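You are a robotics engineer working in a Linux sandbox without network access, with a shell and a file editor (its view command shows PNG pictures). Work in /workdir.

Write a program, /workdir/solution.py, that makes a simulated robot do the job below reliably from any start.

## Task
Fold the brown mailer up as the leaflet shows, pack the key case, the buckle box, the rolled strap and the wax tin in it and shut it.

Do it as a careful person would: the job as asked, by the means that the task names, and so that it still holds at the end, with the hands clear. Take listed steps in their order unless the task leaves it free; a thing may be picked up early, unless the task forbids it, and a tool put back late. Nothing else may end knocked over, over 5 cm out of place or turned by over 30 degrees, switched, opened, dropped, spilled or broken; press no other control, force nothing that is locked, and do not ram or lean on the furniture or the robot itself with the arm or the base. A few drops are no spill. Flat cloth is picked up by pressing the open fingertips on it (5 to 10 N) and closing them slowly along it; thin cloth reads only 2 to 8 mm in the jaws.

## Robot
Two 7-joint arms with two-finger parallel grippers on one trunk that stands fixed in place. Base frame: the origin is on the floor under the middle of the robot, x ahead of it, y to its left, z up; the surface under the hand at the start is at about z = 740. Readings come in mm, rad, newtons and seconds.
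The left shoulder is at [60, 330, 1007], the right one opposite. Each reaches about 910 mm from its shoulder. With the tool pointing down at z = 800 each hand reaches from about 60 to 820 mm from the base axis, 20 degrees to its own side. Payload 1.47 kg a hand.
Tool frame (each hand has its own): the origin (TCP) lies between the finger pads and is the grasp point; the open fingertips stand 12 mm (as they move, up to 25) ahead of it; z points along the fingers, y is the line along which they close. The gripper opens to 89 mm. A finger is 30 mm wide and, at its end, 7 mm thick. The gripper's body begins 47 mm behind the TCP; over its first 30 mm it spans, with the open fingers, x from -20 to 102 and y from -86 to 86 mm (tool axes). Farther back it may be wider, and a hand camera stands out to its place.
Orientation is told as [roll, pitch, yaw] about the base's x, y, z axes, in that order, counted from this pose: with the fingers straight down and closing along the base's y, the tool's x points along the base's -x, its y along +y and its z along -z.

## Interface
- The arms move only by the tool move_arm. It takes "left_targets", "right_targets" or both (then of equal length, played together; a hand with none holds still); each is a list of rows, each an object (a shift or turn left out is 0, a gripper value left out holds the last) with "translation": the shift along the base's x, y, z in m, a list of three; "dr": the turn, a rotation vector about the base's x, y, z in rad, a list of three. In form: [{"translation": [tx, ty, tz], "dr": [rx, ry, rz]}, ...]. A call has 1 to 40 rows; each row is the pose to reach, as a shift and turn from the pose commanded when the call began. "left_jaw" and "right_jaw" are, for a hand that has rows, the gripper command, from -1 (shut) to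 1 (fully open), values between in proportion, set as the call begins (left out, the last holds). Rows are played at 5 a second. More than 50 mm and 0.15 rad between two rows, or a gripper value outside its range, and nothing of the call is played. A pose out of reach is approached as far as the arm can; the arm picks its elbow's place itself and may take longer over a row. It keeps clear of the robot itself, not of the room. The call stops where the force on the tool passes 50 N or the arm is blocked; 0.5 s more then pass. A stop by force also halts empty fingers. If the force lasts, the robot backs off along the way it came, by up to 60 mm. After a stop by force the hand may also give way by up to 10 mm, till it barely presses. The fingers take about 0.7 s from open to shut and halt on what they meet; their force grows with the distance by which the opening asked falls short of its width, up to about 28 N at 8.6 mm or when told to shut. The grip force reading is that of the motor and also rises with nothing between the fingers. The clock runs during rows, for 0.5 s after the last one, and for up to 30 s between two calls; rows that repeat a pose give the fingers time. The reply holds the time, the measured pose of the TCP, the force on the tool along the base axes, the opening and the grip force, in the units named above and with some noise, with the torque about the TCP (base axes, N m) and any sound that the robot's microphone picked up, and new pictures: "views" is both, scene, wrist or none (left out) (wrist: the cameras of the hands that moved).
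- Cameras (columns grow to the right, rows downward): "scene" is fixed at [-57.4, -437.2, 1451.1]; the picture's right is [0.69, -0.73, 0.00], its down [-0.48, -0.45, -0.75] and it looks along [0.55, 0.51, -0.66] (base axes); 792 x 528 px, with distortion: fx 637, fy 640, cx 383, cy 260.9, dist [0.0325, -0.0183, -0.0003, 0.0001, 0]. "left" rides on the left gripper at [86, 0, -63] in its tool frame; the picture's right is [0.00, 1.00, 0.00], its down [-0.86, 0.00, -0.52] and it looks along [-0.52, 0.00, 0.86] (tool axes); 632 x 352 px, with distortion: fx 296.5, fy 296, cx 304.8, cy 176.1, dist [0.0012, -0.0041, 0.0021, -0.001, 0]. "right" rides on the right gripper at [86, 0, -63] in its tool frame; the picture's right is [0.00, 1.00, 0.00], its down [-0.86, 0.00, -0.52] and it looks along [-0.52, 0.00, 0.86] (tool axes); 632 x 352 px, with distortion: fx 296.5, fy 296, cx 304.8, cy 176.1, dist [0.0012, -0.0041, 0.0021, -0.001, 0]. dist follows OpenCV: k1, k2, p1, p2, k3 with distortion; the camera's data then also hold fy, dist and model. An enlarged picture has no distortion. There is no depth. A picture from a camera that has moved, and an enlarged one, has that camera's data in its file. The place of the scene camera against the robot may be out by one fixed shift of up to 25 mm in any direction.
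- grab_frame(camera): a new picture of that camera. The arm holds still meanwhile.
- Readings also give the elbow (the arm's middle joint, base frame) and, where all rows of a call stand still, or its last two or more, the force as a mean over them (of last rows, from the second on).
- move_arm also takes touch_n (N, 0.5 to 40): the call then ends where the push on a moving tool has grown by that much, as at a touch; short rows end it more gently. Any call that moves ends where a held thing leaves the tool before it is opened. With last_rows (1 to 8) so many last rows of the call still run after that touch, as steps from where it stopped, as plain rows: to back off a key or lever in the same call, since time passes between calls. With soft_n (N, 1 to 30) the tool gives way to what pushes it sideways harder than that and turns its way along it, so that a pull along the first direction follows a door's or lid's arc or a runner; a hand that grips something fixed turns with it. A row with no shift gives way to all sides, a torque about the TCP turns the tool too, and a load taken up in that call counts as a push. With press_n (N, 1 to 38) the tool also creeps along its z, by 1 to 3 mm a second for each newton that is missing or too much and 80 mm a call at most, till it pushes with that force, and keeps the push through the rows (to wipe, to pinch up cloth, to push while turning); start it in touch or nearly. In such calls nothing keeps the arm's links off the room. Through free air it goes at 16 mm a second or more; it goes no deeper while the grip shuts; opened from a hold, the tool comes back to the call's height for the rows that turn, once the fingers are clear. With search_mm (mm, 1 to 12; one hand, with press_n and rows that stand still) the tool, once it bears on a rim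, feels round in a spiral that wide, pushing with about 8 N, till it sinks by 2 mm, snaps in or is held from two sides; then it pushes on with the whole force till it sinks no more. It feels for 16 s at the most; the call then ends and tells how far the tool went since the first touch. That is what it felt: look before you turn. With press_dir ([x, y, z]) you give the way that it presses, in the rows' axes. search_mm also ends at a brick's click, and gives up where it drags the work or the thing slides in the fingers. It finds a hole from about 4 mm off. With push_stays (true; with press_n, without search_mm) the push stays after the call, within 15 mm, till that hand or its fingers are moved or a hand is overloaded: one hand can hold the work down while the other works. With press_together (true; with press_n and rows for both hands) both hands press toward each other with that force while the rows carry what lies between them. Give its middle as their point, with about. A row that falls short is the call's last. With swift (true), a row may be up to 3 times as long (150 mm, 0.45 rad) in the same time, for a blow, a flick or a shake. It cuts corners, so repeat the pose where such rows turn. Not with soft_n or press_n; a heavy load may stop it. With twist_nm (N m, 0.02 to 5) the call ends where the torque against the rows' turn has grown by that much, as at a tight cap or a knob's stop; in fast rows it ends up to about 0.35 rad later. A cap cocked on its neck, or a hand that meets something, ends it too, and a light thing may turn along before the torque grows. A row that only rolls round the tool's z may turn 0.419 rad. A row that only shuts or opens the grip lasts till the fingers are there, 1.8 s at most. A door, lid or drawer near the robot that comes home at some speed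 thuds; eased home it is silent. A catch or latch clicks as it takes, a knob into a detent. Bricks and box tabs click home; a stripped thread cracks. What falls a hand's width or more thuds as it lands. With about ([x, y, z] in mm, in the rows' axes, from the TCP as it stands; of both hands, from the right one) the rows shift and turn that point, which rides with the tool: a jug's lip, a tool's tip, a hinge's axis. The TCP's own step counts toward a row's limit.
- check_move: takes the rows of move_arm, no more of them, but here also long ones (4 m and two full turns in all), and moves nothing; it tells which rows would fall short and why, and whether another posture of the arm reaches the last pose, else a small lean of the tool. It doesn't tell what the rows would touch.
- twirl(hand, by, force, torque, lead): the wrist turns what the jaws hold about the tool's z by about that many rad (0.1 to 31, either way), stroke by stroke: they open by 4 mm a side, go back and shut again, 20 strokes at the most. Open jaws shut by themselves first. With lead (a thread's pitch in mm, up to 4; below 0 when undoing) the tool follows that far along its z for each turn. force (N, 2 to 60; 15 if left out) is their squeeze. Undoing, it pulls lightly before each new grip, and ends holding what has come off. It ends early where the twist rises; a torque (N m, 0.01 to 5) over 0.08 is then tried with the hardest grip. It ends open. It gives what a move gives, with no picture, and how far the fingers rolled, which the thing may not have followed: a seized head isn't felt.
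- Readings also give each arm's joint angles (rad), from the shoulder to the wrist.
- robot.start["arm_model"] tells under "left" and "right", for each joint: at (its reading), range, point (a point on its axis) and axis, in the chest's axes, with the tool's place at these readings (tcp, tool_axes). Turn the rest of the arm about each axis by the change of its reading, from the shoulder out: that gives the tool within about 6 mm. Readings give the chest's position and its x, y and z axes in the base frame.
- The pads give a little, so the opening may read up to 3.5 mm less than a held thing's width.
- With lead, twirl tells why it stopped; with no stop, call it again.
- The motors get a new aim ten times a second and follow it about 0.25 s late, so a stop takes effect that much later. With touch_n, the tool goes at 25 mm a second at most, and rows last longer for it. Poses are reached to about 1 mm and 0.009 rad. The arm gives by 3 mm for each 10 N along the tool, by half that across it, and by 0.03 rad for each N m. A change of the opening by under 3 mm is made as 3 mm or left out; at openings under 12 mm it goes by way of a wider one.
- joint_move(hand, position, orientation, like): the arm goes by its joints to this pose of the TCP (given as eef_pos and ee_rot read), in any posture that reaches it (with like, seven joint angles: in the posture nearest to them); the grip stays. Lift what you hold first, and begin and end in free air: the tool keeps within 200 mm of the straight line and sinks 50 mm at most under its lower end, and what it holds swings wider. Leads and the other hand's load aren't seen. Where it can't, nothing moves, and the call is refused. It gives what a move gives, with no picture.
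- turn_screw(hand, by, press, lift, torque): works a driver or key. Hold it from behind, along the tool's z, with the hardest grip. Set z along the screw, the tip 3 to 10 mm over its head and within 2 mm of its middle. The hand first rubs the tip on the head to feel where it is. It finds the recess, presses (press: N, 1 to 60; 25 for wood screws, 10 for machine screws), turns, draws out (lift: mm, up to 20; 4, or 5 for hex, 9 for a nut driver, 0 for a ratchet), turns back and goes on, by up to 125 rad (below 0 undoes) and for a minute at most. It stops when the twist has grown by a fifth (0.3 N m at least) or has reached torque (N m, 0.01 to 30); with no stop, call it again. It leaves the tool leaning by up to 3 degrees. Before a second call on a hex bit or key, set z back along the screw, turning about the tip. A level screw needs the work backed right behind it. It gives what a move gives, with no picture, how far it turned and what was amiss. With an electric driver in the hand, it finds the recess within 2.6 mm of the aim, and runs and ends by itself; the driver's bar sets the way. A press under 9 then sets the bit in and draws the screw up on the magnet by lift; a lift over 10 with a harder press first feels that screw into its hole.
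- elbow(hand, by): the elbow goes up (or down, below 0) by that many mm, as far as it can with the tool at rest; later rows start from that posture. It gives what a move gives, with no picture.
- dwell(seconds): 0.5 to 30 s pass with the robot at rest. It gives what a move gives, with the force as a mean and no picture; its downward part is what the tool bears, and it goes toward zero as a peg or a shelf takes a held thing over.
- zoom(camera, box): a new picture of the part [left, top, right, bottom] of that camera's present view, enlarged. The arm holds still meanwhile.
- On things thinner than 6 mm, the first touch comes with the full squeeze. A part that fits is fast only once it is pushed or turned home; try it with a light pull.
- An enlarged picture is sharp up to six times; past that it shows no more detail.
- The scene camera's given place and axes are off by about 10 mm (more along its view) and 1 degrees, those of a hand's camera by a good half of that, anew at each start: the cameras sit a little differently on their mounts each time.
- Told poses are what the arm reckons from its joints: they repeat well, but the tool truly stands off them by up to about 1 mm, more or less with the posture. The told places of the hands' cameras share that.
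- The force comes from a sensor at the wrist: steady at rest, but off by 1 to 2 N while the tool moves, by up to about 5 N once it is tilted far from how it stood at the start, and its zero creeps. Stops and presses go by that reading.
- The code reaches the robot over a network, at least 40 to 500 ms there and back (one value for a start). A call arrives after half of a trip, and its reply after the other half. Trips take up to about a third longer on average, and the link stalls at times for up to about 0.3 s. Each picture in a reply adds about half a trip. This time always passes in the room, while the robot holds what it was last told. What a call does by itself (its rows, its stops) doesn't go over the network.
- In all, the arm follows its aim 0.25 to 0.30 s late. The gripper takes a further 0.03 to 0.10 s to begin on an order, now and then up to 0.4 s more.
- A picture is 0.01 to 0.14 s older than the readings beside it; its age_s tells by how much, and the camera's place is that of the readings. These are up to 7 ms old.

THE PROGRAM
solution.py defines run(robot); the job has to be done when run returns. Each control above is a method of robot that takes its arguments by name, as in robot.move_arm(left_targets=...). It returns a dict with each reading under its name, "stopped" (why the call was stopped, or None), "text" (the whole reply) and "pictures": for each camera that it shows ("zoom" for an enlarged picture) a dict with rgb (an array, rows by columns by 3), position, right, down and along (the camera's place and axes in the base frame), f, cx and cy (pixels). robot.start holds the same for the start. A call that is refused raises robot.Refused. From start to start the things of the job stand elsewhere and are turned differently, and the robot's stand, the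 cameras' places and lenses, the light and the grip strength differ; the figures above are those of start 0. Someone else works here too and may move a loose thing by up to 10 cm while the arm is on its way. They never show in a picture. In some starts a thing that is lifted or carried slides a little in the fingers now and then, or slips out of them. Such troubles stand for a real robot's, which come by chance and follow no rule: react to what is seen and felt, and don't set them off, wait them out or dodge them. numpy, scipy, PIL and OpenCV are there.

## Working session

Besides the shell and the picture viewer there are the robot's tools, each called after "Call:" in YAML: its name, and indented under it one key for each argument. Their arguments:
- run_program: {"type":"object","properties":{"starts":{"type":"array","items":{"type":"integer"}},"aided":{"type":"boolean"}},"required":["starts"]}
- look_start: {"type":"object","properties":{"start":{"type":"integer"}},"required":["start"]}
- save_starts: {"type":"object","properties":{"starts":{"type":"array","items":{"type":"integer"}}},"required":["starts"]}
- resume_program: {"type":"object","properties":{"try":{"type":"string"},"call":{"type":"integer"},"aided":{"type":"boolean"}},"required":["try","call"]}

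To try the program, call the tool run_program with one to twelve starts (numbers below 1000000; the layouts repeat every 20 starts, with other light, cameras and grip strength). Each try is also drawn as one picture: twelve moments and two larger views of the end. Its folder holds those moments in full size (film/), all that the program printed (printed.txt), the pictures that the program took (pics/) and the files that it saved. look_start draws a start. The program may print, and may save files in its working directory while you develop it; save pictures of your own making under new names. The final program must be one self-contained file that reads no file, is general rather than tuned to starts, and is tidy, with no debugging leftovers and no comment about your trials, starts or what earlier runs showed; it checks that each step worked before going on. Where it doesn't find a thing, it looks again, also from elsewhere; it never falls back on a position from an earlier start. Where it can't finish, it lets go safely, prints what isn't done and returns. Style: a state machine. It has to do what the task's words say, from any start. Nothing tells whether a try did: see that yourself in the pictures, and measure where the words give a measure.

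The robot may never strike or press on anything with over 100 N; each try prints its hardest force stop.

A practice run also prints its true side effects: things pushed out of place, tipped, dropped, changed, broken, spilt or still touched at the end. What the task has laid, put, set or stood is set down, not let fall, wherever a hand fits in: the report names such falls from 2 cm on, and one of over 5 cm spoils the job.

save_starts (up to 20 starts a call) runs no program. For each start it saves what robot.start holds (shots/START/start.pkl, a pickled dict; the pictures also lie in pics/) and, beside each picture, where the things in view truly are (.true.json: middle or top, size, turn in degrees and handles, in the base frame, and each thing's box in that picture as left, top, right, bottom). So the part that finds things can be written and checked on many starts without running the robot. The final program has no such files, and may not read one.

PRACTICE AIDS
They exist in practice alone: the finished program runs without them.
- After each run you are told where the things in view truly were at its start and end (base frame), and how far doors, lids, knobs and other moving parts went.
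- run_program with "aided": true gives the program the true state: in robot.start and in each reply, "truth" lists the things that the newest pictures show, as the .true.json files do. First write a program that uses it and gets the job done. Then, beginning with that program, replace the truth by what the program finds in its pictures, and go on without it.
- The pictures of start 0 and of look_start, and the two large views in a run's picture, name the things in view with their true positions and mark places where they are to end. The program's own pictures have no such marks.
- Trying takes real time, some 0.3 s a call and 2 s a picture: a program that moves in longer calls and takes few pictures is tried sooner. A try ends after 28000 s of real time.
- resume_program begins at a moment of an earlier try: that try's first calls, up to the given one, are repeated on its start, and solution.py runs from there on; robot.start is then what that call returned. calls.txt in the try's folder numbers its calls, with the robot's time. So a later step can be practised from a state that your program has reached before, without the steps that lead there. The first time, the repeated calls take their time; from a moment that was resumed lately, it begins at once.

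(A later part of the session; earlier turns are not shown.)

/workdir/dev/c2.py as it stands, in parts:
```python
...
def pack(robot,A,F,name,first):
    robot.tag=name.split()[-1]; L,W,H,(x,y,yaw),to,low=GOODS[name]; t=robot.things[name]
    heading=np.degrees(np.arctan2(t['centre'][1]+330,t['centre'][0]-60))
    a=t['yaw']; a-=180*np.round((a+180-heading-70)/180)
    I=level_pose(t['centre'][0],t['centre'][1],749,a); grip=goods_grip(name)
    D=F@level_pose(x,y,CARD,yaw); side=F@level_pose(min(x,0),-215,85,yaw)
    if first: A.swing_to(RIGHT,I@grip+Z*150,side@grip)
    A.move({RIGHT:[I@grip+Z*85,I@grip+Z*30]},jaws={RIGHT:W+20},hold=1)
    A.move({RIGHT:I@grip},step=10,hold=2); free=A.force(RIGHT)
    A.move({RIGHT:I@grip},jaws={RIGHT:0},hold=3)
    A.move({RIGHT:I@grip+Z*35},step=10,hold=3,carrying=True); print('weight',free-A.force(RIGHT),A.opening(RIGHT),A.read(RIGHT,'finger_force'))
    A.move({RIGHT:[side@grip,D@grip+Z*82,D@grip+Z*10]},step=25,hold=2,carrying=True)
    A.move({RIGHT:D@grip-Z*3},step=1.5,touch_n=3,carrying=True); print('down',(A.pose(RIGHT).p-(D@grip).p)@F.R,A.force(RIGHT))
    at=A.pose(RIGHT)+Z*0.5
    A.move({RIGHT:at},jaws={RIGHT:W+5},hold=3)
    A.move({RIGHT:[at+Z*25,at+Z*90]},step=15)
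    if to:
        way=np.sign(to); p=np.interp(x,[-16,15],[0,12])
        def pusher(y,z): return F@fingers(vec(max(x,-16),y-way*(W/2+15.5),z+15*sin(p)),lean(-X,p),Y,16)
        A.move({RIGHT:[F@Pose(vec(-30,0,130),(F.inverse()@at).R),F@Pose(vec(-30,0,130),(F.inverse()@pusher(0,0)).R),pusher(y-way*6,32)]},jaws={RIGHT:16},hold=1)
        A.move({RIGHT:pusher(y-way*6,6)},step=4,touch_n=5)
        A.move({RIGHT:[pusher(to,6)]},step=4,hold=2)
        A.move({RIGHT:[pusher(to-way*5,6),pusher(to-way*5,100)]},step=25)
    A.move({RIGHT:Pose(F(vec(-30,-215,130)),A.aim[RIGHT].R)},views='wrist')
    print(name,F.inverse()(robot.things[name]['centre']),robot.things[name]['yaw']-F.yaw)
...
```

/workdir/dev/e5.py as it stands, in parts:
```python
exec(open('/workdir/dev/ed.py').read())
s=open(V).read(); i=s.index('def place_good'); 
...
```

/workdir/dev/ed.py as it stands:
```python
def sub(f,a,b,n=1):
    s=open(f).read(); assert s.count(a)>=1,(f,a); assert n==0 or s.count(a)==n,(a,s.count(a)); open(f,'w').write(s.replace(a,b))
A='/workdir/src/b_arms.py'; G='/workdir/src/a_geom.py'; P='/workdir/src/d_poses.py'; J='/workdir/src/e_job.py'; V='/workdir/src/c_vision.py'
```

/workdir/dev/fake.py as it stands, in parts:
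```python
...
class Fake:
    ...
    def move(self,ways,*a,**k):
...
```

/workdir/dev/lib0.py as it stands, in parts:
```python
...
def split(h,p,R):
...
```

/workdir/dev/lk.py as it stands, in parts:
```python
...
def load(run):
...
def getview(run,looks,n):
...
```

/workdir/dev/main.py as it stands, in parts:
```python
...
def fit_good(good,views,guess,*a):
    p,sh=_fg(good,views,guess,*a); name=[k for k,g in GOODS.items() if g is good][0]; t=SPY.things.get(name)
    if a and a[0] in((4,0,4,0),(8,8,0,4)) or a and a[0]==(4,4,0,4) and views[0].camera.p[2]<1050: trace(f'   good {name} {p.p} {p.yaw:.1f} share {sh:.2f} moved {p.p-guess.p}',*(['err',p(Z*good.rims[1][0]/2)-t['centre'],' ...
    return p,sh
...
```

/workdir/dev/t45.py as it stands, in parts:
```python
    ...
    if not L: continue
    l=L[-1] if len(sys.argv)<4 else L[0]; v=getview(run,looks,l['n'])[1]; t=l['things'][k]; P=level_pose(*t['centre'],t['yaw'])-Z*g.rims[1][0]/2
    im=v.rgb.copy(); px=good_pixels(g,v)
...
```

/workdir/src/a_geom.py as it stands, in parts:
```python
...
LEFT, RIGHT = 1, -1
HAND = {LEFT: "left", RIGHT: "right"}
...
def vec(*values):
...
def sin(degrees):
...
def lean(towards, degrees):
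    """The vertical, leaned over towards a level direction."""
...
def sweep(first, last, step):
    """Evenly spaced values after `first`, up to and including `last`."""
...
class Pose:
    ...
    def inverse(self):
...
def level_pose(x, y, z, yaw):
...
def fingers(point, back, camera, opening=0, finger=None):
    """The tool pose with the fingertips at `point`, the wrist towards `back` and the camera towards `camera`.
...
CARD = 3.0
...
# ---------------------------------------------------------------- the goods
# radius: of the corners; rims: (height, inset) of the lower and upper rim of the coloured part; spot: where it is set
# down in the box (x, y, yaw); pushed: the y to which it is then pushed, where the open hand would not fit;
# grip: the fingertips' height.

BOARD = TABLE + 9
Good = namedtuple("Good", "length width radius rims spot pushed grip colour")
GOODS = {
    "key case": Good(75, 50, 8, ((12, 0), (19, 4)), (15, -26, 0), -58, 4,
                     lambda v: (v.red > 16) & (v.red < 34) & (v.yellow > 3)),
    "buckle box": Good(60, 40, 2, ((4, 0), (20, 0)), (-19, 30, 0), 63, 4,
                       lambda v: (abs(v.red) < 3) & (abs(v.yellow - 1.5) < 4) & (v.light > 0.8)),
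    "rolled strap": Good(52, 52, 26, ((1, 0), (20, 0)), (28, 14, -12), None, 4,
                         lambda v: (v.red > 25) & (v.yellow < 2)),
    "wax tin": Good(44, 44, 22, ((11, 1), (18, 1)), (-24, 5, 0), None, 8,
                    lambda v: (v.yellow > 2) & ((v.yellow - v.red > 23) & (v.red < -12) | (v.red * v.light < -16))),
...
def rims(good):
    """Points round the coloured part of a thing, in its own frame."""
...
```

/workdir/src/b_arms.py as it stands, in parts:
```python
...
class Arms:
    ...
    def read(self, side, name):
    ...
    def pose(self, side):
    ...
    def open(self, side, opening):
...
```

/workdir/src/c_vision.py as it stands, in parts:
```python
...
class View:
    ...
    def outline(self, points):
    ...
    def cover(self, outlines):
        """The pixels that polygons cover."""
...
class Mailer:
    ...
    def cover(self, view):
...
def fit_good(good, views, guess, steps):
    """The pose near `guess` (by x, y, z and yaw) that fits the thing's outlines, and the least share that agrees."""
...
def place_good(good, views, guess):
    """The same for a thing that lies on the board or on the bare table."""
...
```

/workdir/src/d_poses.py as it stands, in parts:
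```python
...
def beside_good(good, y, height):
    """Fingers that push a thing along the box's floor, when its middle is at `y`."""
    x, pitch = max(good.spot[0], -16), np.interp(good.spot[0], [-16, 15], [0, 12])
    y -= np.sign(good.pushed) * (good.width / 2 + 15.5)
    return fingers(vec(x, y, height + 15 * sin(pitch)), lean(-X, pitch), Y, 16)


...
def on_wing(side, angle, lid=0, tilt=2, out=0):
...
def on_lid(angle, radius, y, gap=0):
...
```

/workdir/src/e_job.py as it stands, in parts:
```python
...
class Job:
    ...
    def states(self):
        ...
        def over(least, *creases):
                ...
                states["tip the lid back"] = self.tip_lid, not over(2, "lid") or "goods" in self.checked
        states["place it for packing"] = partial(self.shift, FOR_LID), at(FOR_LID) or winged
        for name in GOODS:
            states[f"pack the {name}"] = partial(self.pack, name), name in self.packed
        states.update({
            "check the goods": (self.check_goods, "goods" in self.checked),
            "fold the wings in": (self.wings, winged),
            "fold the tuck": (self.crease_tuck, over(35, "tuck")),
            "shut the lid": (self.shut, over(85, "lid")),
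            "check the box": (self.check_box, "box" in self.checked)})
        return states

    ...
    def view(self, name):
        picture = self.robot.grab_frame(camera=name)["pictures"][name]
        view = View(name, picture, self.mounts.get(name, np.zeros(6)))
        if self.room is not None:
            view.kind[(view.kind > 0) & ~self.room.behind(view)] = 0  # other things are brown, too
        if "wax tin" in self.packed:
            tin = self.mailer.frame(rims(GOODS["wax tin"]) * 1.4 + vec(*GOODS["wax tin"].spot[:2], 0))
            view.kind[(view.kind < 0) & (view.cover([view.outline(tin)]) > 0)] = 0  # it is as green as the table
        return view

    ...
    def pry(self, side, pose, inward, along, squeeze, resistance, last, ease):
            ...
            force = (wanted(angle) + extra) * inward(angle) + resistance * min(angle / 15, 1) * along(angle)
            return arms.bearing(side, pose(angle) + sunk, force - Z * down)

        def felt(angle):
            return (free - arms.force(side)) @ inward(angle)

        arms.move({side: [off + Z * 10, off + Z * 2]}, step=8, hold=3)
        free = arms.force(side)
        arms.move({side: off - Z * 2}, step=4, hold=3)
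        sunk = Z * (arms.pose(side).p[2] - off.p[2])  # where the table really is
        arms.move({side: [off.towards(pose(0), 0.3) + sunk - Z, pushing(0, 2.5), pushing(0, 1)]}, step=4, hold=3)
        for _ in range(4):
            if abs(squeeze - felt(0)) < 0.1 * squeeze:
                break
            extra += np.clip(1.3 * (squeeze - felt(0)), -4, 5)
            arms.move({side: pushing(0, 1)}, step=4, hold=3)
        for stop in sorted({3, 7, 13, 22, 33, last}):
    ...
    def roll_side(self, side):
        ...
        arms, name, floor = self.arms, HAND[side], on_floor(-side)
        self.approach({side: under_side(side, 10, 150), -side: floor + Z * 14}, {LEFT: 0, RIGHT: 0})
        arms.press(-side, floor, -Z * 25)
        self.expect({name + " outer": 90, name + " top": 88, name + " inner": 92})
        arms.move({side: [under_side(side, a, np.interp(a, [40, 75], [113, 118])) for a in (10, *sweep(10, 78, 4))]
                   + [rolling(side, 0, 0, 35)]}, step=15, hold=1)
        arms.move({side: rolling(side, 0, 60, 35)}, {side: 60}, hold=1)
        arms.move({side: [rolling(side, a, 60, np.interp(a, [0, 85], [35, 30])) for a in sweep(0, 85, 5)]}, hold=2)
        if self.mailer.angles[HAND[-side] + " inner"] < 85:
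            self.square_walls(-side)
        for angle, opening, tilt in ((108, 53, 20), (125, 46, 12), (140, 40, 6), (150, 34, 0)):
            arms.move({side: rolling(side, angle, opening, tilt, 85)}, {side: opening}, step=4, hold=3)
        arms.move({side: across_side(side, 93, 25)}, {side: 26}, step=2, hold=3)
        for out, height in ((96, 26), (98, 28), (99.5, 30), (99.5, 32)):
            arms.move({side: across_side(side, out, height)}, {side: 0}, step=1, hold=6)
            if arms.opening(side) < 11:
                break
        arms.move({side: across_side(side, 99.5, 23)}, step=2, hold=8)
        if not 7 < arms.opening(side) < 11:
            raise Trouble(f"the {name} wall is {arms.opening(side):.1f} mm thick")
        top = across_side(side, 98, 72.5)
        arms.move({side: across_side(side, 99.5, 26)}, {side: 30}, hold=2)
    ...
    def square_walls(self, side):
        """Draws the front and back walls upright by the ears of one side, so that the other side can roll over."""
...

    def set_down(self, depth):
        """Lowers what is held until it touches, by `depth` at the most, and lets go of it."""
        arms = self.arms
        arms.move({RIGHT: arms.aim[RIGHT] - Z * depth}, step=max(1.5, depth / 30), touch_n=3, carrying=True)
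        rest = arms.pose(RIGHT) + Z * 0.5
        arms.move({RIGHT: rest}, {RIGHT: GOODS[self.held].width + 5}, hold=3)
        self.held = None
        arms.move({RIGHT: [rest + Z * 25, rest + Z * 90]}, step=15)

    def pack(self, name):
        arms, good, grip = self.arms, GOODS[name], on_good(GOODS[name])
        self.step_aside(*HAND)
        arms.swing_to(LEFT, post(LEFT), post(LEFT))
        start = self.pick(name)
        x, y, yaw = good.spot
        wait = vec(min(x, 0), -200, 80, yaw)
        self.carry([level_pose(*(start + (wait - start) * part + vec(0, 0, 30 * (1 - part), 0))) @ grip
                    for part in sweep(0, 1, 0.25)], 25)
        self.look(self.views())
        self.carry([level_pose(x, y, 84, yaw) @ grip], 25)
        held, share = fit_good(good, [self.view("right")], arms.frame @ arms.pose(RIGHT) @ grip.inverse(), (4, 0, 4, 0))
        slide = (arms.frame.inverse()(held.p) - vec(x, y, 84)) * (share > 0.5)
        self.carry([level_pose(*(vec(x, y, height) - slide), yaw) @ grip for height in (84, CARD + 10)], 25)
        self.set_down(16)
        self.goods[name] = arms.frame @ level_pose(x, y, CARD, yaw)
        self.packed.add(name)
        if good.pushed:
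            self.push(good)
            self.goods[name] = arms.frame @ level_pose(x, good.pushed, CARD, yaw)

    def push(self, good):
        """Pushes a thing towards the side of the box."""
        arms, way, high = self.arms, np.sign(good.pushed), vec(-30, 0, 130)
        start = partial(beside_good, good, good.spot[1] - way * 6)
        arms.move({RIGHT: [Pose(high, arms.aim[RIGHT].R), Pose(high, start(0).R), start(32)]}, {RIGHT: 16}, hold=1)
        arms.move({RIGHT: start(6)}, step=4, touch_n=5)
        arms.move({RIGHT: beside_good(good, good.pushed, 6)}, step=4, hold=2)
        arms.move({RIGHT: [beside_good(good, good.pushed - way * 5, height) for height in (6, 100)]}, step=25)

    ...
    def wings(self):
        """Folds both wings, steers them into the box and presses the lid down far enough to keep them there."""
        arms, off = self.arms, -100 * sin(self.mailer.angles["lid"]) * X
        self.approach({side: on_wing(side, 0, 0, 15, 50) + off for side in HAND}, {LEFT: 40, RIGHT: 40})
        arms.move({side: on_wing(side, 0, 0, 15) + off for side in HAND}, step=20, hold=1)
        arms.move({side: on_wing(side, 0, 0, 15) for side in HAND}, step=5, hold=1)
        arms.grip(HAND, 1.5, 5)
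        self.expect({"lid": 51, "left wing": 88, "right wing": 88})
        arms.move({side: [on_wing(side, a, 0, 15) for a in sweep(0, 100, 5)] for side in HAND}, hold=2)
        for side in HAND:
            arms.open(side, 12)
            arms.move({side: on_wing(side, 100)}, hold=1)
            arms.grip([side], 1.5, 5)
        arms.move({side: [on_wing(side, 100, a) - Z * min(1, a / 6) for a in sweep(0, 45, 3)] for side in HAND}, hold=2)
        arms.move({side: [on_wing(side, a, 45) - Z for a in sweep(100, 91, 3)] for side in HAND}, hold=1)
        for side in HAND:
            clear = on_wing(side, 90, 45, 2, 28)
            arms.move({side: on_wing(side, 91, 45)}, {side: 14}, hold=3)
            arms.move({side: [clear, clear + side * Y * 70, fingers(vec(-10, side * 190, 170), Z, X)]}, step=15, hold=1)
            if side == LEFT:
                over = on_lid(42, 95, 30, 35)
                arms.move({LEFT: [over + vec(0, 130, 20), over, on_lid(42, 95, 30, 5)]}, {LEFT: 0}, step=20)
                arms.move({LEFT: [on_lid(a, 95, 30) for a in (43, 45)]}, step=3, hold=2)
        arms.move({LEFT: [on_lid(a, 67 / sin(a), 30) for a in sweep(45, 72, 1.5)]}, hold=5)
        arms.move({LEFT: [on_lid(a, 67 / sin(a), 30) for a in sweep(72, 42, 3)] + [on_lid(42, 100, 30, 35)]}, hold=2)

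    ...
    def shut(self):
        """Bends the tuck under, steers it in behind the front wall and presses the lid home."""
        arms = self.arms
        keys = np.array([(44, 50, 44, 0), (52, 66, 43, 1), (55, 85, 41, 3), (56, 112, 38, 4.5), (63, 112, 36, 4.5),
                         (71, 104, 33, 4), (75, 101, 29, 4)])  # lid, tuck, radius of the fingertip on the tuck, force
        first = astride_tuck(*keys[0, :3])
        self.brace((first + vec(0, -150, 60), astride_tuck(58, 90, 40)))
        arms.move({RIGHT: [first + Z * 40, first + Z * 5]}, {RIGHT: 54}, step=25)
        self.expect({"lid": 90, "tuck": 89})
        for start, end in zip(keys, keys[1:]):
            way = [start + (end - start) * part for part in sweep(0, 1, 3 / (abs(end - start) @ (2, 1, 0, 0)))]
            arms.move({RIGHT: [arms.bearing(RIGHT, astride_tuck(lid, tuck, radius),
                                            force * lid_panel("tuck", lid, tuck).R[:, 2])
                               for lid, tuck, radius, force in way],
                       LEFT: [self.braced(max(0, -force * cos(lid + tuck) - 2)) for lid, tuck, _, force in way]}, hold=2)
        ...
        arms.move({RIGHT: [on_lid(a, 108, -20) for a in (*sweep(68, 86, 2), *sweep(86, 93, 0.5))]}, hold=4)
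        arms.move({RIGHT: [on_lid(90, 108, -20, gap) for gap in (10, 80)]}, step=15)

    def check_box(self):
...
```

View /workdir/pics/v.png

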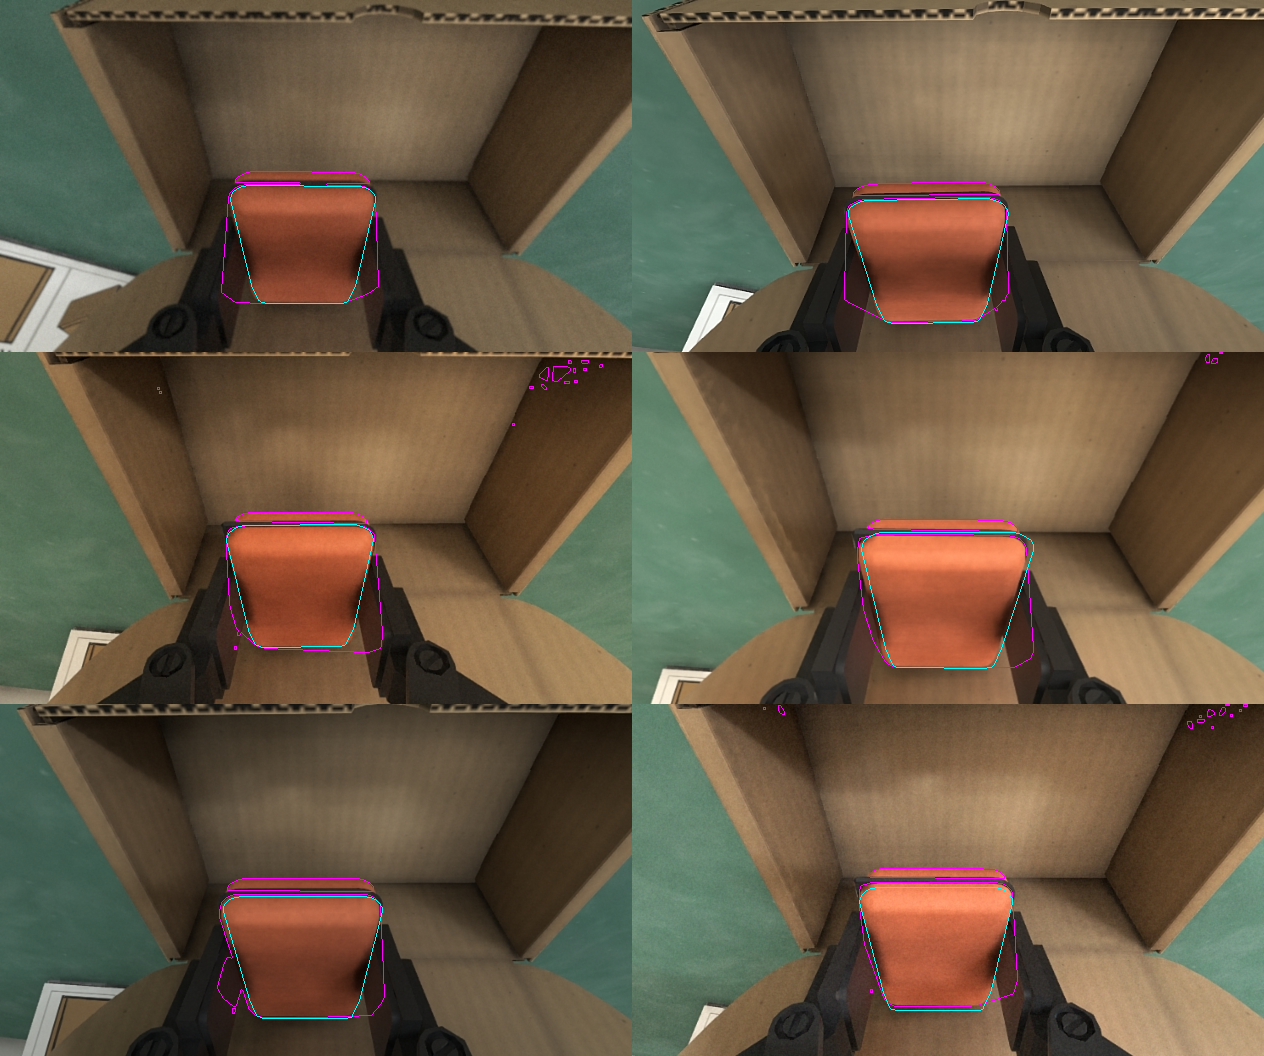

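```bash
cd /workdir && cat > dev/t46.py <<'EOF'
exec(open('/workdir/dev/lk.py').read())
class Trouble(Exception): pass
k='key case'; g0=GOODS[k]
for r in sorted(glob.glob('/workdir/runs/%s*'%sys.argv[1])):
    run,looks=load(r.split('/')[-1])
    L=[l for l in looks if l['kind']=='view' and l['name']=='right' and l['held']==k]
    if not L: continue
    l=L[-1]; v=getview(run,looks,l['n'])[1]; t=l['things'][k]; P=level_pose(*t['centre'],t['yaw'])-Z*g0.rims[1][0]/2
    if (P.R[:,0]@X)<0: P=P@level_pose(0,0,0,180)
    m=v.lit&g0.colour(v); ins=v.cover([v.outline(P(rims(g0)))])>0
    s=f'{r[-7:]} in {np.percentile(v.light[m&ins],[5,25,50]).round(2).tolist()} out {np.percentile(v.light[m&~ins],[25,50,75]).round(2).tolist()}'
    for thr in (0,.45,.55,.7):
        g=g0._replace(colour=lambda v:g0.colour(v)&(v.light>thr))
        for st in ((0,0,0),(3,0,4)):
            p,sh=fit_good(g,[v],P@level_pose(*st,0),(4,0,4,0)); s+=f' |{P.inverse()(p.p)[[0,2]]}{sh:.2f}'
    print(s)
EOF
python3 dev/t46.py 058; python3 dev/t45.py 058 "wax tin" c
```

```text
start42 in [0.59, 0.76, 0.93] out [0.36, 0.45, 0.96] |[-10.    4.5]0.93 |[-10.    4.5]0.93 |[-7.   2.5]0.95 |[-8.25  3.  ]0.93 |[-7.   2.5]0.93 |[-8.25  3.  ]0.92 |[-7.5  2. ]0.90 |[-7.5  2. ]0.90
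start43 in [0.54, 0.73, 0.99] out [0.35, 0.5, 0.89] |[-10.25   3.75]0.89 |[-10.5   4. ]0.88 |[-8.   2.5]0.89 |[-10.5   4. ]0.82 |[-8.   2.5]0.88 |[-10.5   4. ]0.81 |[ 0.5 -0.5]0.66 |[-9.75  3.25]0.52
start45 in [0.6, 0.86, 0.97] out [0.35, 0.44, 0.9] |[-9.75  5.25]0.90 |[-9.75  5.25]0.90 |[-7.75  3.  ]0.91 |[-7.75  3.  ]0.91 |[-7.75  3.  ]0.90 |[-7.75  3.  ]0.90 |[-7.75  3.  ]0.87 |[-8.    3.25]0.86
start46 in [0.59, 0.86, 0.98] out [0.39, 0.57, 1.07] |[-6.75  2.75]0.88 |[-8.  4.]0.85 |[-4.75  0.5 ]0.87 |[-4.75  0.5 ]0.87 |[-4.75  0.5 ]0.86 |[-4.75  0.5 ]0.86 |[-4.75  0.5 ]0.84 |[-4.75  0.5 ]0.84
start50 in [0.58, 0.81, 0.95] out [0.38, 0.66, 1.04] |[-11.   4.]0.88 |[-11.   4.]0.88 |[-7.  0.]0.91 |[-11.   4.]0.82 |[-7.  0.]0.91 |[-10.25   3.25]0.85 |[-7.  0.]0.89 |[-10.   3.]0.82
start59 in [0.55, 0.9, 1.01] out [0.38, 0.59, 1.11] |[-8.   1.5]0.91 |[-11.   4.]0.84 |[-8.  1.]0.90 |[-8.  1.]0.90 |[-7.75  0.5 ]0.90 |[-7.75  0.5 ]0.90 |[-7.5  0. ]0.87 |[-7.5  0. ]0.87
```

View /workdir/pics/v.png

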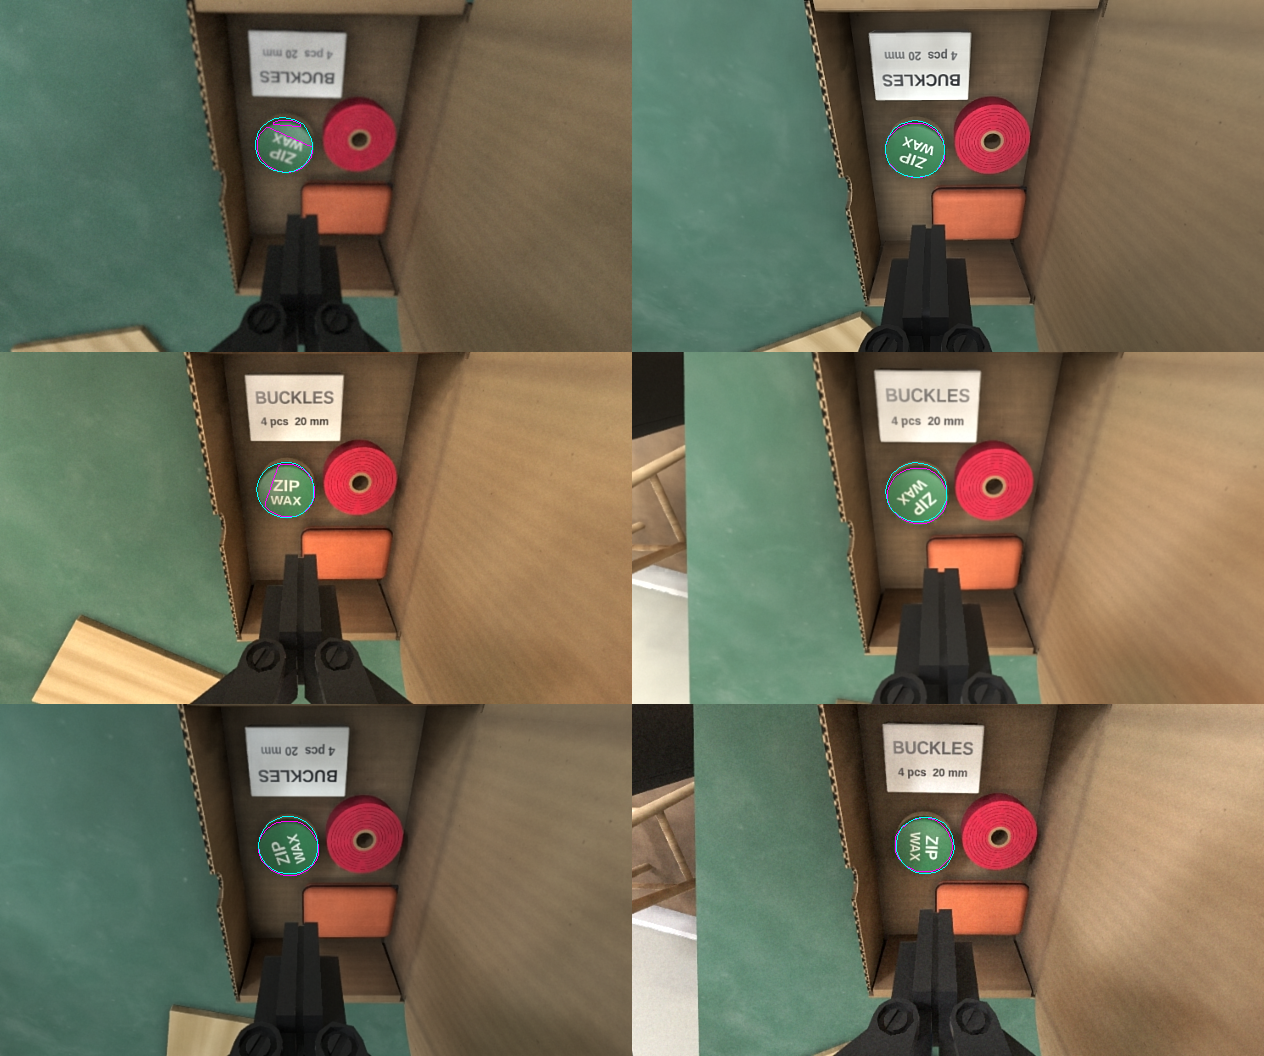

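```bash
cd /workdir && for s in 46 50; do awk '/== roll the left/,/== tip the lid/' runs/058_start$s/trace.txt | tail -22 | cut -c1-230; done; awk '/== shut the lid/,0' runs/058_start46/trace.txt | tail -14 | cut -c1-200;  awk '/== shut the lid/,0' runs/058_start45/trace.txt | tail -14 | cut -c1-200
```

```text
292 t589 L[-0 -0 -0]w60 R[-0 -2 26]w0 (469,208,-0) 18/0 LO=82
293 t594 L[-0 0 3]w60 R[0 -2 25]w0 (469,208,-0) 18/0 LO=91 LFE=100 LBE=99 LT=44 LI=33
294 t596 L[-0 -0 2]w60 R[1 -1 -0]w0 (469,208,-0) 18/0 LFE=98
295 t598 L[-1 -0 2]w60 R[0 -1 -0]w0 (469,208,-0) 18/0 LFE=95
296 t600 L[-0 1 2]w60 R[1 -0 2]w0 (469,208,-0) 18/0 
297 t602 L[-1 0 2]w60 R[1 -0 -0]w0 (469,207,-0) 18/0 front=86 LFE=90
298 t604 L[-0 -0 2]w60 R[1 -0 -0]w0 (470,207,-0) 18/0 
299 t608 L[-0 -0 2]w60 R[-2 -1 5]w0 (470,207,-0) 18/0 LBE=90
300 t610 L[0 -1 2]w54 R[-0 -0 4]w0 (470,208,-0) 18/0 LT=70
301 t612 L[1 -1 2]w46 R[-0 -0 4]w0 (470,208,-0) 18/0 LT=92 LI=33
302 t613 L[0 -2 2]w40 R[-0 -0 4]w0 (471,208,-0) 18/0 LT=98 LI=43
303 t615 L[1 -3 1]w34 R[-0 -0 4]w0 (470,209,-0) 18/0 LI=54
304 t616 L[1 -1 2]w26 R[-0 -0 4]w0 (471,210,-0) 18/0 LI=60
305 t619 L[-0 -1 4]w20 R[-1 -1 3]w0 (472,210,-0) 17/0 LT=86 LI=80
306 t621 L[-0 -2 2]w10 R[-3 -1 8]w0 (474,209,0) 19/0 LT=70 LI=110 STOP stopped in row 5 (right hand): the force on the tool passed its limit at 50 N (the reading
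307 t624 L[-5 -1 16]w10 R[1 -1 -0]w0 (474,208,-0) 18/0 LT=72 LI=108
308 t625 L[-0 -1 0]w30 R[0 -1 0]w0 (473,209,-0) 18/0 LT=77 LI=102
310 t628 L[-0 -1 0]w0 R[1 -1 -0]w0 (473,209,-0) 18/0 
312 t631 L[-0 -0 13]w0 R[1 -1 -0]w0 (473,209,-0) 18/0 LT=81 LI=98 heard: click, click
313 t632 L[1 -1 22]w0 R[1 -1 -0]w0 (473,209,-0) 18/0 LT=88 LI=91
315 t636 L[0 -1 -0]w0 R[1 -1 -0]w0 (473,210,-0) 18/0 back=88
== tip the lid back at call 316 t638
== place it for packing at call 320 t732
   look [474.1 209.7  18. ] misfit 0.010 0.4s err [ 0.1 -0.3  0. ] 
329 t749 L[-0 -0 -0]w0 R[-0 0 -0]w34 (474,210,-0) 18/0 
   look [473.9 209.9  18.1] misfit 0.018 0.6s err [-0.1 -0.1  0.1] 
   goal [500. 150.  22.]
334 t756 L[-0 -0 -0]w0 R[-0 0 0]w3 (473,210,0) 18/0 
335 t760 L[-0 -0 -0]w0 R[-0 -0 -0]w3 (499,150,0) 22/0 
336 t761 L[-0 -0 -0]w0 R[-0 -0 -0]w24 (499,150,-0) 22/0 
== pack the key case at call 337 t763
340 t770 L[-0 -0 -0]w0 R[-0 0 0]w89 (499,150,-0) 22/0 
345 t784 L[-0 -0 -1]w0 R[-0 1 -0]w70 (499,150,-0) 22/0 
   good key case [ 481.5 -222.8  749. ] 97.0 share 1.03 moved [0. 0. 0.] err [-0.5 -0.8  0.5] 1.0
   good key case [ 482.  -222.5  749. ] 96.0 share 0.99 moved [-0.   0.2  0. ] err [-0.  -0.5  0.5] 0.0
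351 t792 L[-0 -0 -1]w0 R[-0 0 0]w50 (499,150,-0) 22/0 
   look [500.6 149.8  22.2] misfit 0.004 0.4s err [ 1.6 -0.2  0.2] 
   good key case [516.5 128.  826.9] 21.8 share 0.91 moved [-7.2 -2.9  2.5] err [-7.5 -4.   2.4] -0.2
359 t809 L[-0 -0 -0]w0 R[-1 0 1]w50 (500,150,-0) 22/0  STOP stopped in row 7 (right hand): the force on the tool changed by as much as was asked; the 
360 t811 L[-0 -0 -1]w0 R[-1 0 0]w55 (500,150,-0) 22/0 
362 t818 L[-0 -0 -0]w0 R[-1 -0 -1]w16 (500,150,-0) 22/0 
   MOVED key case [532.0, 135.0, 752.0] -> [545.0, 107.0, 752.0] -158.0 0
364 t824 L[-0 -0 -0]w0 R[-1 0 -0]w16 (501,148,-0) 22/0 
== tip the lid back at call 365 t826
538 t1073 L[2 -0 1]w56 R[-2 0 2]w55 (489,153,-0) 23/0 lid=54 tuck=82
539 t1076 L[4 -1 2]w56 R[-4 -0 3]w55 (489,152,-0) 23/0 tuck=109
540 t1078 L[4 -0 2]w56 R[-3 -0 4]w55 (489,152,-0) 23/0 lid=58 tuck=111
541 t1081 L[1 -0 1]w56 R[1 -1 3]w56 (487,151,-0) 23/0 lid=64 tuck=109
542 t1083 L[0 -0 1]w56 R[-1 -1 5]w56 (487,151,-0) 23/0 lid=67 tuck=107
543 t1088 L[0 -0 1]w56 R[-0 -1 4]w56 (487,151,-0) 23/0 
544 t1090 L[0 -0 0]w56 R[0 -0 1]w54 (487,150,-0) 23/0 tuck=103 STOP stopped in row 4 (right hand): the held thing left the tool; the commanded pose is now the
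545 t1093 L[0 -1 0]w56 R[1 -2 4]w54 (486,150,-0) 23/0 lid=79 tuck=98
546 t1095 L[0 -1 0]w56 R[0 -0 0]w54 (486,150,-0) 23/0 
547 t1096 L[0 -1 0]w56 R[1 -0 -0]w0 (486,150,-0) 23/0 
548 t1102 L[0 -1 0]w56 R[-3 -5 21]w0 (486,150,-0) 23/0 lid=83 tuck=96
549 t1104 L[0 -1 0]w56 R[0 -1 -0]w0 (484,149,-0) 23/0 
== check the box at call 549 t1104
   measure [484.8 150.3  22.6] misfit 0.009 3.0s err [ 0.8  1.3 -0.4] {'lid': (92, 83), 'tuck': (89, 96), 'RT': (88, 93), 'RI': (92, 86)}
518 t1116 L[3 1 0]w56 R[-3 0 1]w55 (494,147,-0) 23/0 lid=54 tuck=83
519 t1120 L[5 1 1]w56 R[-4 0 2]w55 (495,147,-0) 23/0 tuck=109
520 t1122 L[4 1 1]w56 R[-3 -0 2]w55 (495,147,-0) 23/0 lid=58 tuck=110
521 t1124 L[2 1 1]w56 R[-0 -0 2]w56 (493,146,-0) 23/0 lid=65 tuck=108
522 t1127 L[1 1 1]w56 R[-2 -0 4]w56 (493,146,-0) 23/0 lid=68 tuck=106
524 t1132 L[1 1 0]w56 R[0 1 0]w54 (493,146,-0) 23/0 tuck=103 STOP stopped in row 4 (right hand): the held thing left the tool; the commanded pose is now the
525 t1136 L[1 1 0]w56 R[-0 -2 3]w54 (493,145,-0) 23/0 lid=79 tuck=98
526 t1138 L[1 1 0]w56 R[-0 -0 -1]w54 (493,145,-0) 23/0 
527 t1139 L[1 1 0]w56 R[-0 -0 -0]w0 (493,145,-0) 23/0 
528 t1146 L[1 1 0]w56 R[1 -0 2]w0 (492,145,-0) 23/0 lid=91 tuck=89
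529 t1148 L[1 1 0]w56 R[-0 0 -1]w0 (492,145,-0) 23/0 
== check the box at call 529 t1148
531 t1151 L[1 1 0]w56 R[-0 -0 -1]w0 (492,145,-0) 23/0 
   measure [491.6 145.4  22.6] misfit 0.013 2.7s err [-0.4  0.4 -0.4] 
```

```bash
cd /workdir && cat > dev/t46.py <<'EOF'
exec(open('/workdir/dev/lk.py').read())
class Trouble(Exception): pass
k='key case'; g0=GOODS[k]
def good_pixels(good, view):
    mask = cv2.morphologyEx((view.lit & good.colour(view)).astype(np.uint8), cv2.MORPH_OPEN, np.ones((3, 3)))
    mask = cv2.morphologyEx(mask, cv2.MORPH_CLOSE, np.ones((CL, CL)))
    for outline in cv2.findContours(mask, cv2.RETR_EXTERNAL, cv2.CHAIN_APPROX_SIMPLE)[0]:
        cv2.fillConvexPoly(mask, cv2.convexHull(outline), 1)
    return np.where(mask, 1, -1.0 * view.lit).astype(np.float32)
for CL,thr,R in ((1,0,((12,0),(19,4))),(1,0.5,((3,1),(12,0),(19,4))),(7,0.5,((3,1),(12,0),(19,4))),(7,0.5,((2,2),(12,0),(19,4)))):
  g=g0._replace(rims=R,colour=lambda v:g0.colour(v)&(v.light>thr)); print(CL,thr,R)
  for r in sorted(glob.glob('/workdir/runs/%s*'%sys.argv[1])):
    run,looks=load(r.split('/')[-1])
    L=[l for l in looks if l['kind']=='view' and l['name']=='right' and l['held']==k]
    if not L: continue
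    l=L[-1]; v=getview(run,looks,l['n'])[1]; t=l['things'][k]; P=level_pose(*t['centre'],t['yaw'])-Z*9.5
    if (P.R[:,0]@X)<0: P=P@level_pose(0,0,0,180)
    s=r[-7:]
    for st in ((0,0,0),(3,0,4)):
            p,sh=fit_good(g,[v],P@level_pose(*st,0),(4,0,4,0)); s+=f' |{P.inverse()(p.p)[[0,2]]}{sh:.2f}'
    L=[l for l in looks if l['kind']=='view' and l['name']=='right' and k in l['tag'] and not l['held']]
    t=L[-1]['things'][k]; P=level_pose(*t['centre'],t['yaw'])-Z*9.5; V=[getview(run,looks,l['n'])[1] for l in L[-2:]]
    for views in (V[:1],V):
        p,sh=place_good(g,views,P@level_pose(3,-3,-2,5)); s+=f' || {np.round((p.p-P.p)@V[0].camera.R,1)} {(p.yaw-P.yaw+90)%180-90:.0f} {sh:.2f}'
    print(s)
EOF
python3 dev/t46.py 058
```

```text
1 0 ((12, 0), (19, 4))
start42 |[-10.    4.5]0.93 |[-10.    4.5]0.93 || [-0.2 -0.  -0.7] 0 1.02 || [ 0.3 -0.6 -1.2] 1 0.99
start43 |[-10.25   3.75]0.89 |[-10.5   4. ]0.88 || [-0.1  0.7 -0. ] -0 1.02 || [-0.1  0.9  0.2] 0 0.98
start45 |[-9.75  5.25]0.90 |[-9.75  5.25]0.90 || [-0.2  0.1 -0.6] -1 1.03 || [ 0.2 -0.3 -0.9] 0 1.01
start46 |[-6.75  2.75]0.88 |[-8.  4.]0.85 || [ 1.4  0.4 -0.3] 0 0.98 || [ 1.4  0.4 -0.3] 0 0.96
start50 |[-11.   4.]0.88 |[-11.   4.]0.88 || [-0.1  0.6 -0.1] -1 1.02 || [-0.   0.6 -0.1] 1 0.99
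start59 |[-8.   1.5]0.91 |[-11.   4.]0.84 || [ 0.6 -1.  -1.6] 3 0.94 || [-0.8 -0.6 -1.2] 0 0.94
1 0.5 ((3, 1), (12, 0), (19, 4))
start42 |[0.75 0.  ]0.98 |[0.75 0.  ]0.98 || [0.  1.3 0.5] 0 1.00 || [0.  1.2 0.5] 0 0.98
start43 |[0.   0.75]0.92 |[0.   0.75]0.92 || [0.3 3.1 2.2] 2 0.97 || [-0.4  1.9  1. ] 0 0.94
start45 |[-0.25  1.75]0.94 |[0.75 0.5 ]0.96 || [0.5 1.4 0.6] 0 1.00 || [-0.   1.1  0.3] 1 0.99
start46 |[ 3. -1.]0.91 |[ 3. -1.]0.91 || [0.8 2.3 1.4] -2 0.93 || [1.5 0.9 0.2] 0 0.90
start50 |[0.25 0.  ]0.93 |[0.25 0.  ]0.93 || [-0.3  2.8  1.9] 1 0.97 || [-0.4  1.5  0.7] 0 0.95
start59 |[-0.75 -0.5 ]0.92 |[-0.75 -0.5 ]0.92 || [0.9 1.  0.2] 4 0.88 || [-0.5 -0.  -0.7] 2 0.86
7 0.5 ((3, 1), (12, 0), (19, 4))
start42 |[0.5 0.5]1.00 |[0.5 0.5]1.00 || [0.  1.3 0.5] 0 1.00 || [0.  1.2 0.5] 0 0.98
start43 |[0.  0.5]0.97 |[0.  0.5]0.97 || [0.3 3.1 2.2] 2 0.97 || [0.1 1.7 0.9] -0 0.94
start45 |[-0.75  2.25]0.97 |[0.75 0.5 ]1.00 || [0.5 1.4 0.6] 0 1.00 || [-0.   1.1  0.3] 1 0.99
start46 |[ 3. -1.]0.97 |[ 3. -1.]0.97 || [0.8 2.3 1.4] -2 0.93 || [1.5 0.9 0.2] 0 0.90
start50 |[0.25 0.  ]0.98 |[0.25 0.  ]0.98 || [-0.3  2.8  1.9] 1 0.97 || [-0.4  1.5  0.7] 0 0.95
start59 |[-0.75 -0.25]0.97 |[-0.75 -0.25]0.97 || [0.9 1.  0.2] 4 0.88 || [-0.5 -0.  -0.7] 2 0.86
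7 0.5 ((2, 2), (12, 0), (19, 4))
start42 |[-0.25  1.  ]0.99 |[-1.25  2.  ]0.96 || [-0.   1.3  0.5] 0 1.02 || [-0.1  0.9  0.2] 0 0.99
start43 |[0.5 0. ]0.99 |[0.  0.5]0.98 || [-0.4  3.   2. ] 0 0.98 || [0.3 1.3 0.5] 0 0.95
start45 |[-1.   2.5]0.97 |[1. 0.]1.01 || [0.2 0.8 0.1] 0 1.01 || [-0.   0.7 -0.1] -0 0.99
start46 |[ 3.5  -1.75]1.00 |[ 3.5  -1.75]1.00 || [1.2 2.1 1.2] -1 0.94 || [1.6 0.8 0. ] 0 0.92
start50 |[0.25 0.  ]0.98 |[-1.  1.]0.95 || [-0.3  2.8  1.9] -0 0.99 || [-0.5  1.3  0.6] -0 0.96
start59 |[-1.25  0.  ]0.97 |[-1.25  0.  ]0.97 || [ 0.8  0.5 -0.3] 4 0.89 || [-0.7 -0.2 -0.9] 1 0.88
```

```bash
cd /workdir && sed -i 's/^for CL,thr,R in .*/for CL,thr,R in ((1,0,((3,1),(12,0),(19,4))),(1,0.42,((3,1.5),(12,0),(19,4)))):/' dev/t46.py && python3 dev/t46.py 058
```

```text
1 0 ((3, 1), (12, 0), (19, 4))
start42 |[0.75 0.  ]0.99 |[-2.75  4.  ]0.91 || [0.  1.3 0.5] 0 1.00 || [0.  1.2 0.5] 0 0.98
start43 |[-0.25  0.75]0.94 |[-3.25  4.  ]0.86 || [0.3 2.6 1.7] 0 0.98 || [-0.4  1.9  1. ] 0 0.94
start45 |[-1.5   3.25]0.94 |[-0.75  2.25]0.96 || [0.5 1.6 0.8] 0 1.01 || [0.2 1.1 0.3] 0 0.99
start46 |[-0.75  3.25]0.85 |[-0.75  3.25]0.85 || [1.5 1.7 0.9] 0 0.95 || [1.5 1.2 0.4] -0 0.91
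start50 |[0.   0.25]0.95 |[-2.75  3.25]0.89 || [-0.5  1.7  0.9] 1 0.98 || [-0.4  0.9  0.2] 0 0.95
start59 |[-1.25  0.5 ]0.91 |[-2.75  2.  ]0.88 || [0.8 0.8 0.1] 3 0.92 || [-0.7 -0.2 -0.9] 1 0.89
1 0.42 ((3, 1.5), (12, 0), (19, 4))
start42 |[0.   0.25]0.99 |[-2.5  3. ]0.92 || [-0.   1.5  0.7] 0 1.01 || [-0.1  0.9  0.2] 0 0.99
start43 |[ 0.25 -0.25]0.96 |[ 0.25 -0.25]0.96 || [-0.4  1.7  0.9] -1 0.98 || [-0.4  1.3  0.5] -0 0.95
start45 |[-1.  2.]0.94 |[-0.25  1.  ]0.96 || [0.5 1.  0.3] -0 1.01 || [ 0.2  0.5 -0.2] 0 0.99
start46 |[ 2.   -0.75]0.91 |[ 2.   -0.75]0.91 || [1.3 1.9 1. ] -0 0.96 || [1.4 0.8 0. ] -0 0.91
start50 |[ 0.25 -0.5 ]0.96 |[-1.75  1.5 ]0.91 || [-0.4  2.1  1.3] 1 1.00 || [-0.5  1.   0.2] 0 0.96
start59 |[-1.5  0. ]0.92 |[-1.5  0. ]0.92 || [0.9 1.  0.2] 4 0.90 || [-0.7 -0.6 -1.2] 1 0.87
```

```bash
cd /workdir && cat > /tmp/ed1.py <<'EOF'
exec(open('/workdir/dev/ed.py').read())
sub(G,'''# radius: of the corners; rims: (height, inset) of the lower and upper rim of the coloured part; spot: where it is set
# down in the box (x, y, yaw); pushed: the y to which it is then pushed, where the open hand would not fit;
# grip: the fingertips' height.
''','''# radius: of the corners; rims: (height, inset) of the rims of the coloured part; spot: where it is lowered into the box
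# (x, y, yaw); end: where it is then slid to, clear of the tuck and where the open hand would not fit (x, y);
# grip: the fingertips' height.
''')
sub(G,'rims spot pushed grip','rims spot end grip')
sub(G,'((12, 0), (19, 4)), (15, -26, 0), -58, 4,','((3, 1.5), (12, 0), (19, 4)), (15, -26, 0), (15, -58), 4,')
sub(G,'(-19, 30, 0), 63, 4,','(-15, 30, 0), (-15, 63), 4,')
sub(G,'(28, 14, -12), None, 4,','(28, 14, -20), (28, 14), 4,')
sub(G,'(-24, 5, 0), None, 8,','(-24, 5, 0), (-15, 5), 8,')
sub(P,'''    x, pitch = max(good.spot[0], -16), np.interp(good.spot[0], [-16, 15], [0, 12])
    y -= np.sign(good.pushed) * (good.width / 2 + 15.5)
    return fingers(vec(x, y, height + 15 * sin(pitch)), lean(-X, pitch), Y, 16)''','''    pitch = np.interp(good.end[0], [-15, 15], [0, 12])
    y -= np.sign(good.end[1]) * (good.width / 2 + 15.5)
    return fingers(vec(good.end[0], y, height + 15 * sin(pitch)), lean(-X, pitch), Y, 16)''')
sub(J,'arms.move({side: off - Z * 2}, step=4, hold=3)','arms.move({side: off - Z * 2}, step=1, hold=3)')
sub(J,'''        if self.mailer.angles[HAND[-side] + " inner"] < 85:
            self.square_walls(-side)
''','''        if first := self.mailer.angles[HAND[-side] + " inner"] < 85:
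            self.square_walls(-side)
''')
sub(J,'''        for out, height in ((96, 26),''','''        if first:
            arms.move({-side: arms.pose(-side) + Z * 25}, step=5)
        for out, height in ((96, 26),''')
sub(J,'''    def set_down(self, depth):
        """Lowers what is held until it touches, by `depth` at the most, and lets go of it."""''','''    def set_down(self, depth, shove=0):
        """Lowers what is held until it touches, by `depth` at the most, slides it along X and lets go of it."""''')
sub(J,'''        rest = arms.pose(RIGHT) + Z * 0.5
''','''        rest = arms.pose(RIGHT) + vec(shove, 0, 0.5)
        if shove:
            arms.move({RIGHT: [rest - X * shove, rest]}, step=2, hold=1)
''')
sub(J,'''        self.set_down(16)
        self.goods[name] = arms.frame @ level_pose(x, y, CARD, yaw)
        self.packed.add(name)
        if good.pushed:
            self.push(good)
            self.goods[name] = arms.frame @ level_pose(x, good.pushed, CARD, yaw)

    def push(self, good):
        """Pushes a thing towards the side of the box."""
        arms, way, high = self.arms, np.sign(good.pushed), vec(-30, 0, 130)
        start = partial(beside_good, good, good.spot[1] - way * 6)
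''','''        self.set_down(16, good.end[0] - x)
        self.goods[name] = arms.frame @ level_pose(*good.end, CARD, yaw)
        self.packed.add(name)
        if good.end[1] != y:
            self.push(good)

    def push(self, good):
        """Pushes a thing towards the side of the box."""
        arms, end, high = self.arms, good.end[1], vec(-30, 0, 130)
        start = partial(beside_good, good, good.spot[1] - np.sign(end) * 6)
''')
sub(J,'''        arms.move({RIGHT: beside_good(good, good.pushed, 6)}, step=4, hold=2)
        arms.move({RIGHT: [beside_good(good, good.pushed - way * 5, height) for height in (6, 100)]}, step=25)''','''        arms.move({RIGHT: beside_good(good, end, 6)}, step=4, hold=2)
        arms.move({RIGHT: [beside_good(good, end - np.sign(end) * 5, height) for height in (6, 100)]}, step=25)''')
sub(J,'vec(*GOODS["wax tin"].spot[:2], 0))','vec(*GOODS["wax tin"].spot[:2], 0))')
sub(J,'''        arms.move({side: [on_wing(side, a, 0, 15) for a in sweep(0, 100, 5)] for side in HAND}, hold=2)''','''        down = 3 * Z  # keeps the box on the table, or the goods would creep forwards
        arms.move({side: [on_wing(side, a, 0, 15) - down * min(1, a / 10) for a in sweep(0, 100, 5)] for side in HAND}, hold=2)''')
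sub(J,'''on_wing(side, 100, a) - Z * min(1, a / 6) for a in sweep(0, 45, 3)]''','''on_wing(side, 100, a) - down * min(1.3, a / 6) for a in sweep(0, 45, 3)]''')
sub(J,'''        arms.move({RIGHT: [on_lid(90, 108, -20, gap) for gap in (10, 80)]}, step=15)
''','''        if (gap := arms.pose(RIGHT).p[2] - on_lid(90, 108, -20).p[2]) > 2:
            raise Trouble(f"the lid stays {gap:.0f} mm open")
        arms.move({RIGHT: [on_lid(90, 108, -20, gap) for gap in (10, 80)]}, step=15)
        self.checked.add("lid")
''')
sub(J,'''(self.shut, over(85, "lid")),''','''(self.shut, over(85, "lid") and "lid" in self.checked),''')
EOF
python3 /tmp/ed1.py; sed -i 's/good.rims\[1\]\[0\]/good.rims[-1][0]/' dev/main.py; sed -i 's/g.rims\[1\]\[0\]/g.rims[-1][0]/' dev/t44.py dev/t45.py; grep -n "pushed" src/*.py dev/fake.py dev/view.py
python3 - <<'EOF'
exec(open('/workdir/dev/vis.py').read())
class Trouble(Exception): pass
import pickle
for s in (43,45,46,50,59):
    log=pickle.load(open(f'/workdir/runs/058_start{s}/log.pkl','rb'))
    e=[e for e in log if e['tag']=='shut the lid'][-2]
    print(s, e['right_eef_pos'][2]-740-on_lid(90,108,-20).p[2], e['right_force'], e['ang']['lid'])
EOF
```

```text
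43 -4.752404292677824 [1.2, 0.1, 2.9] 90.9
45 -4.852404292677846 [1.1, 0.3, 2.2] 90.9
46 9.047595707322131 [-0.3, -5.3, 21.2] 83.1
50 -4.952404292677869 [0.0, 0.0, 2.5] 90.9
59 -4.752404292677824 [1.4, 0.7, 4.0] 90.8
```

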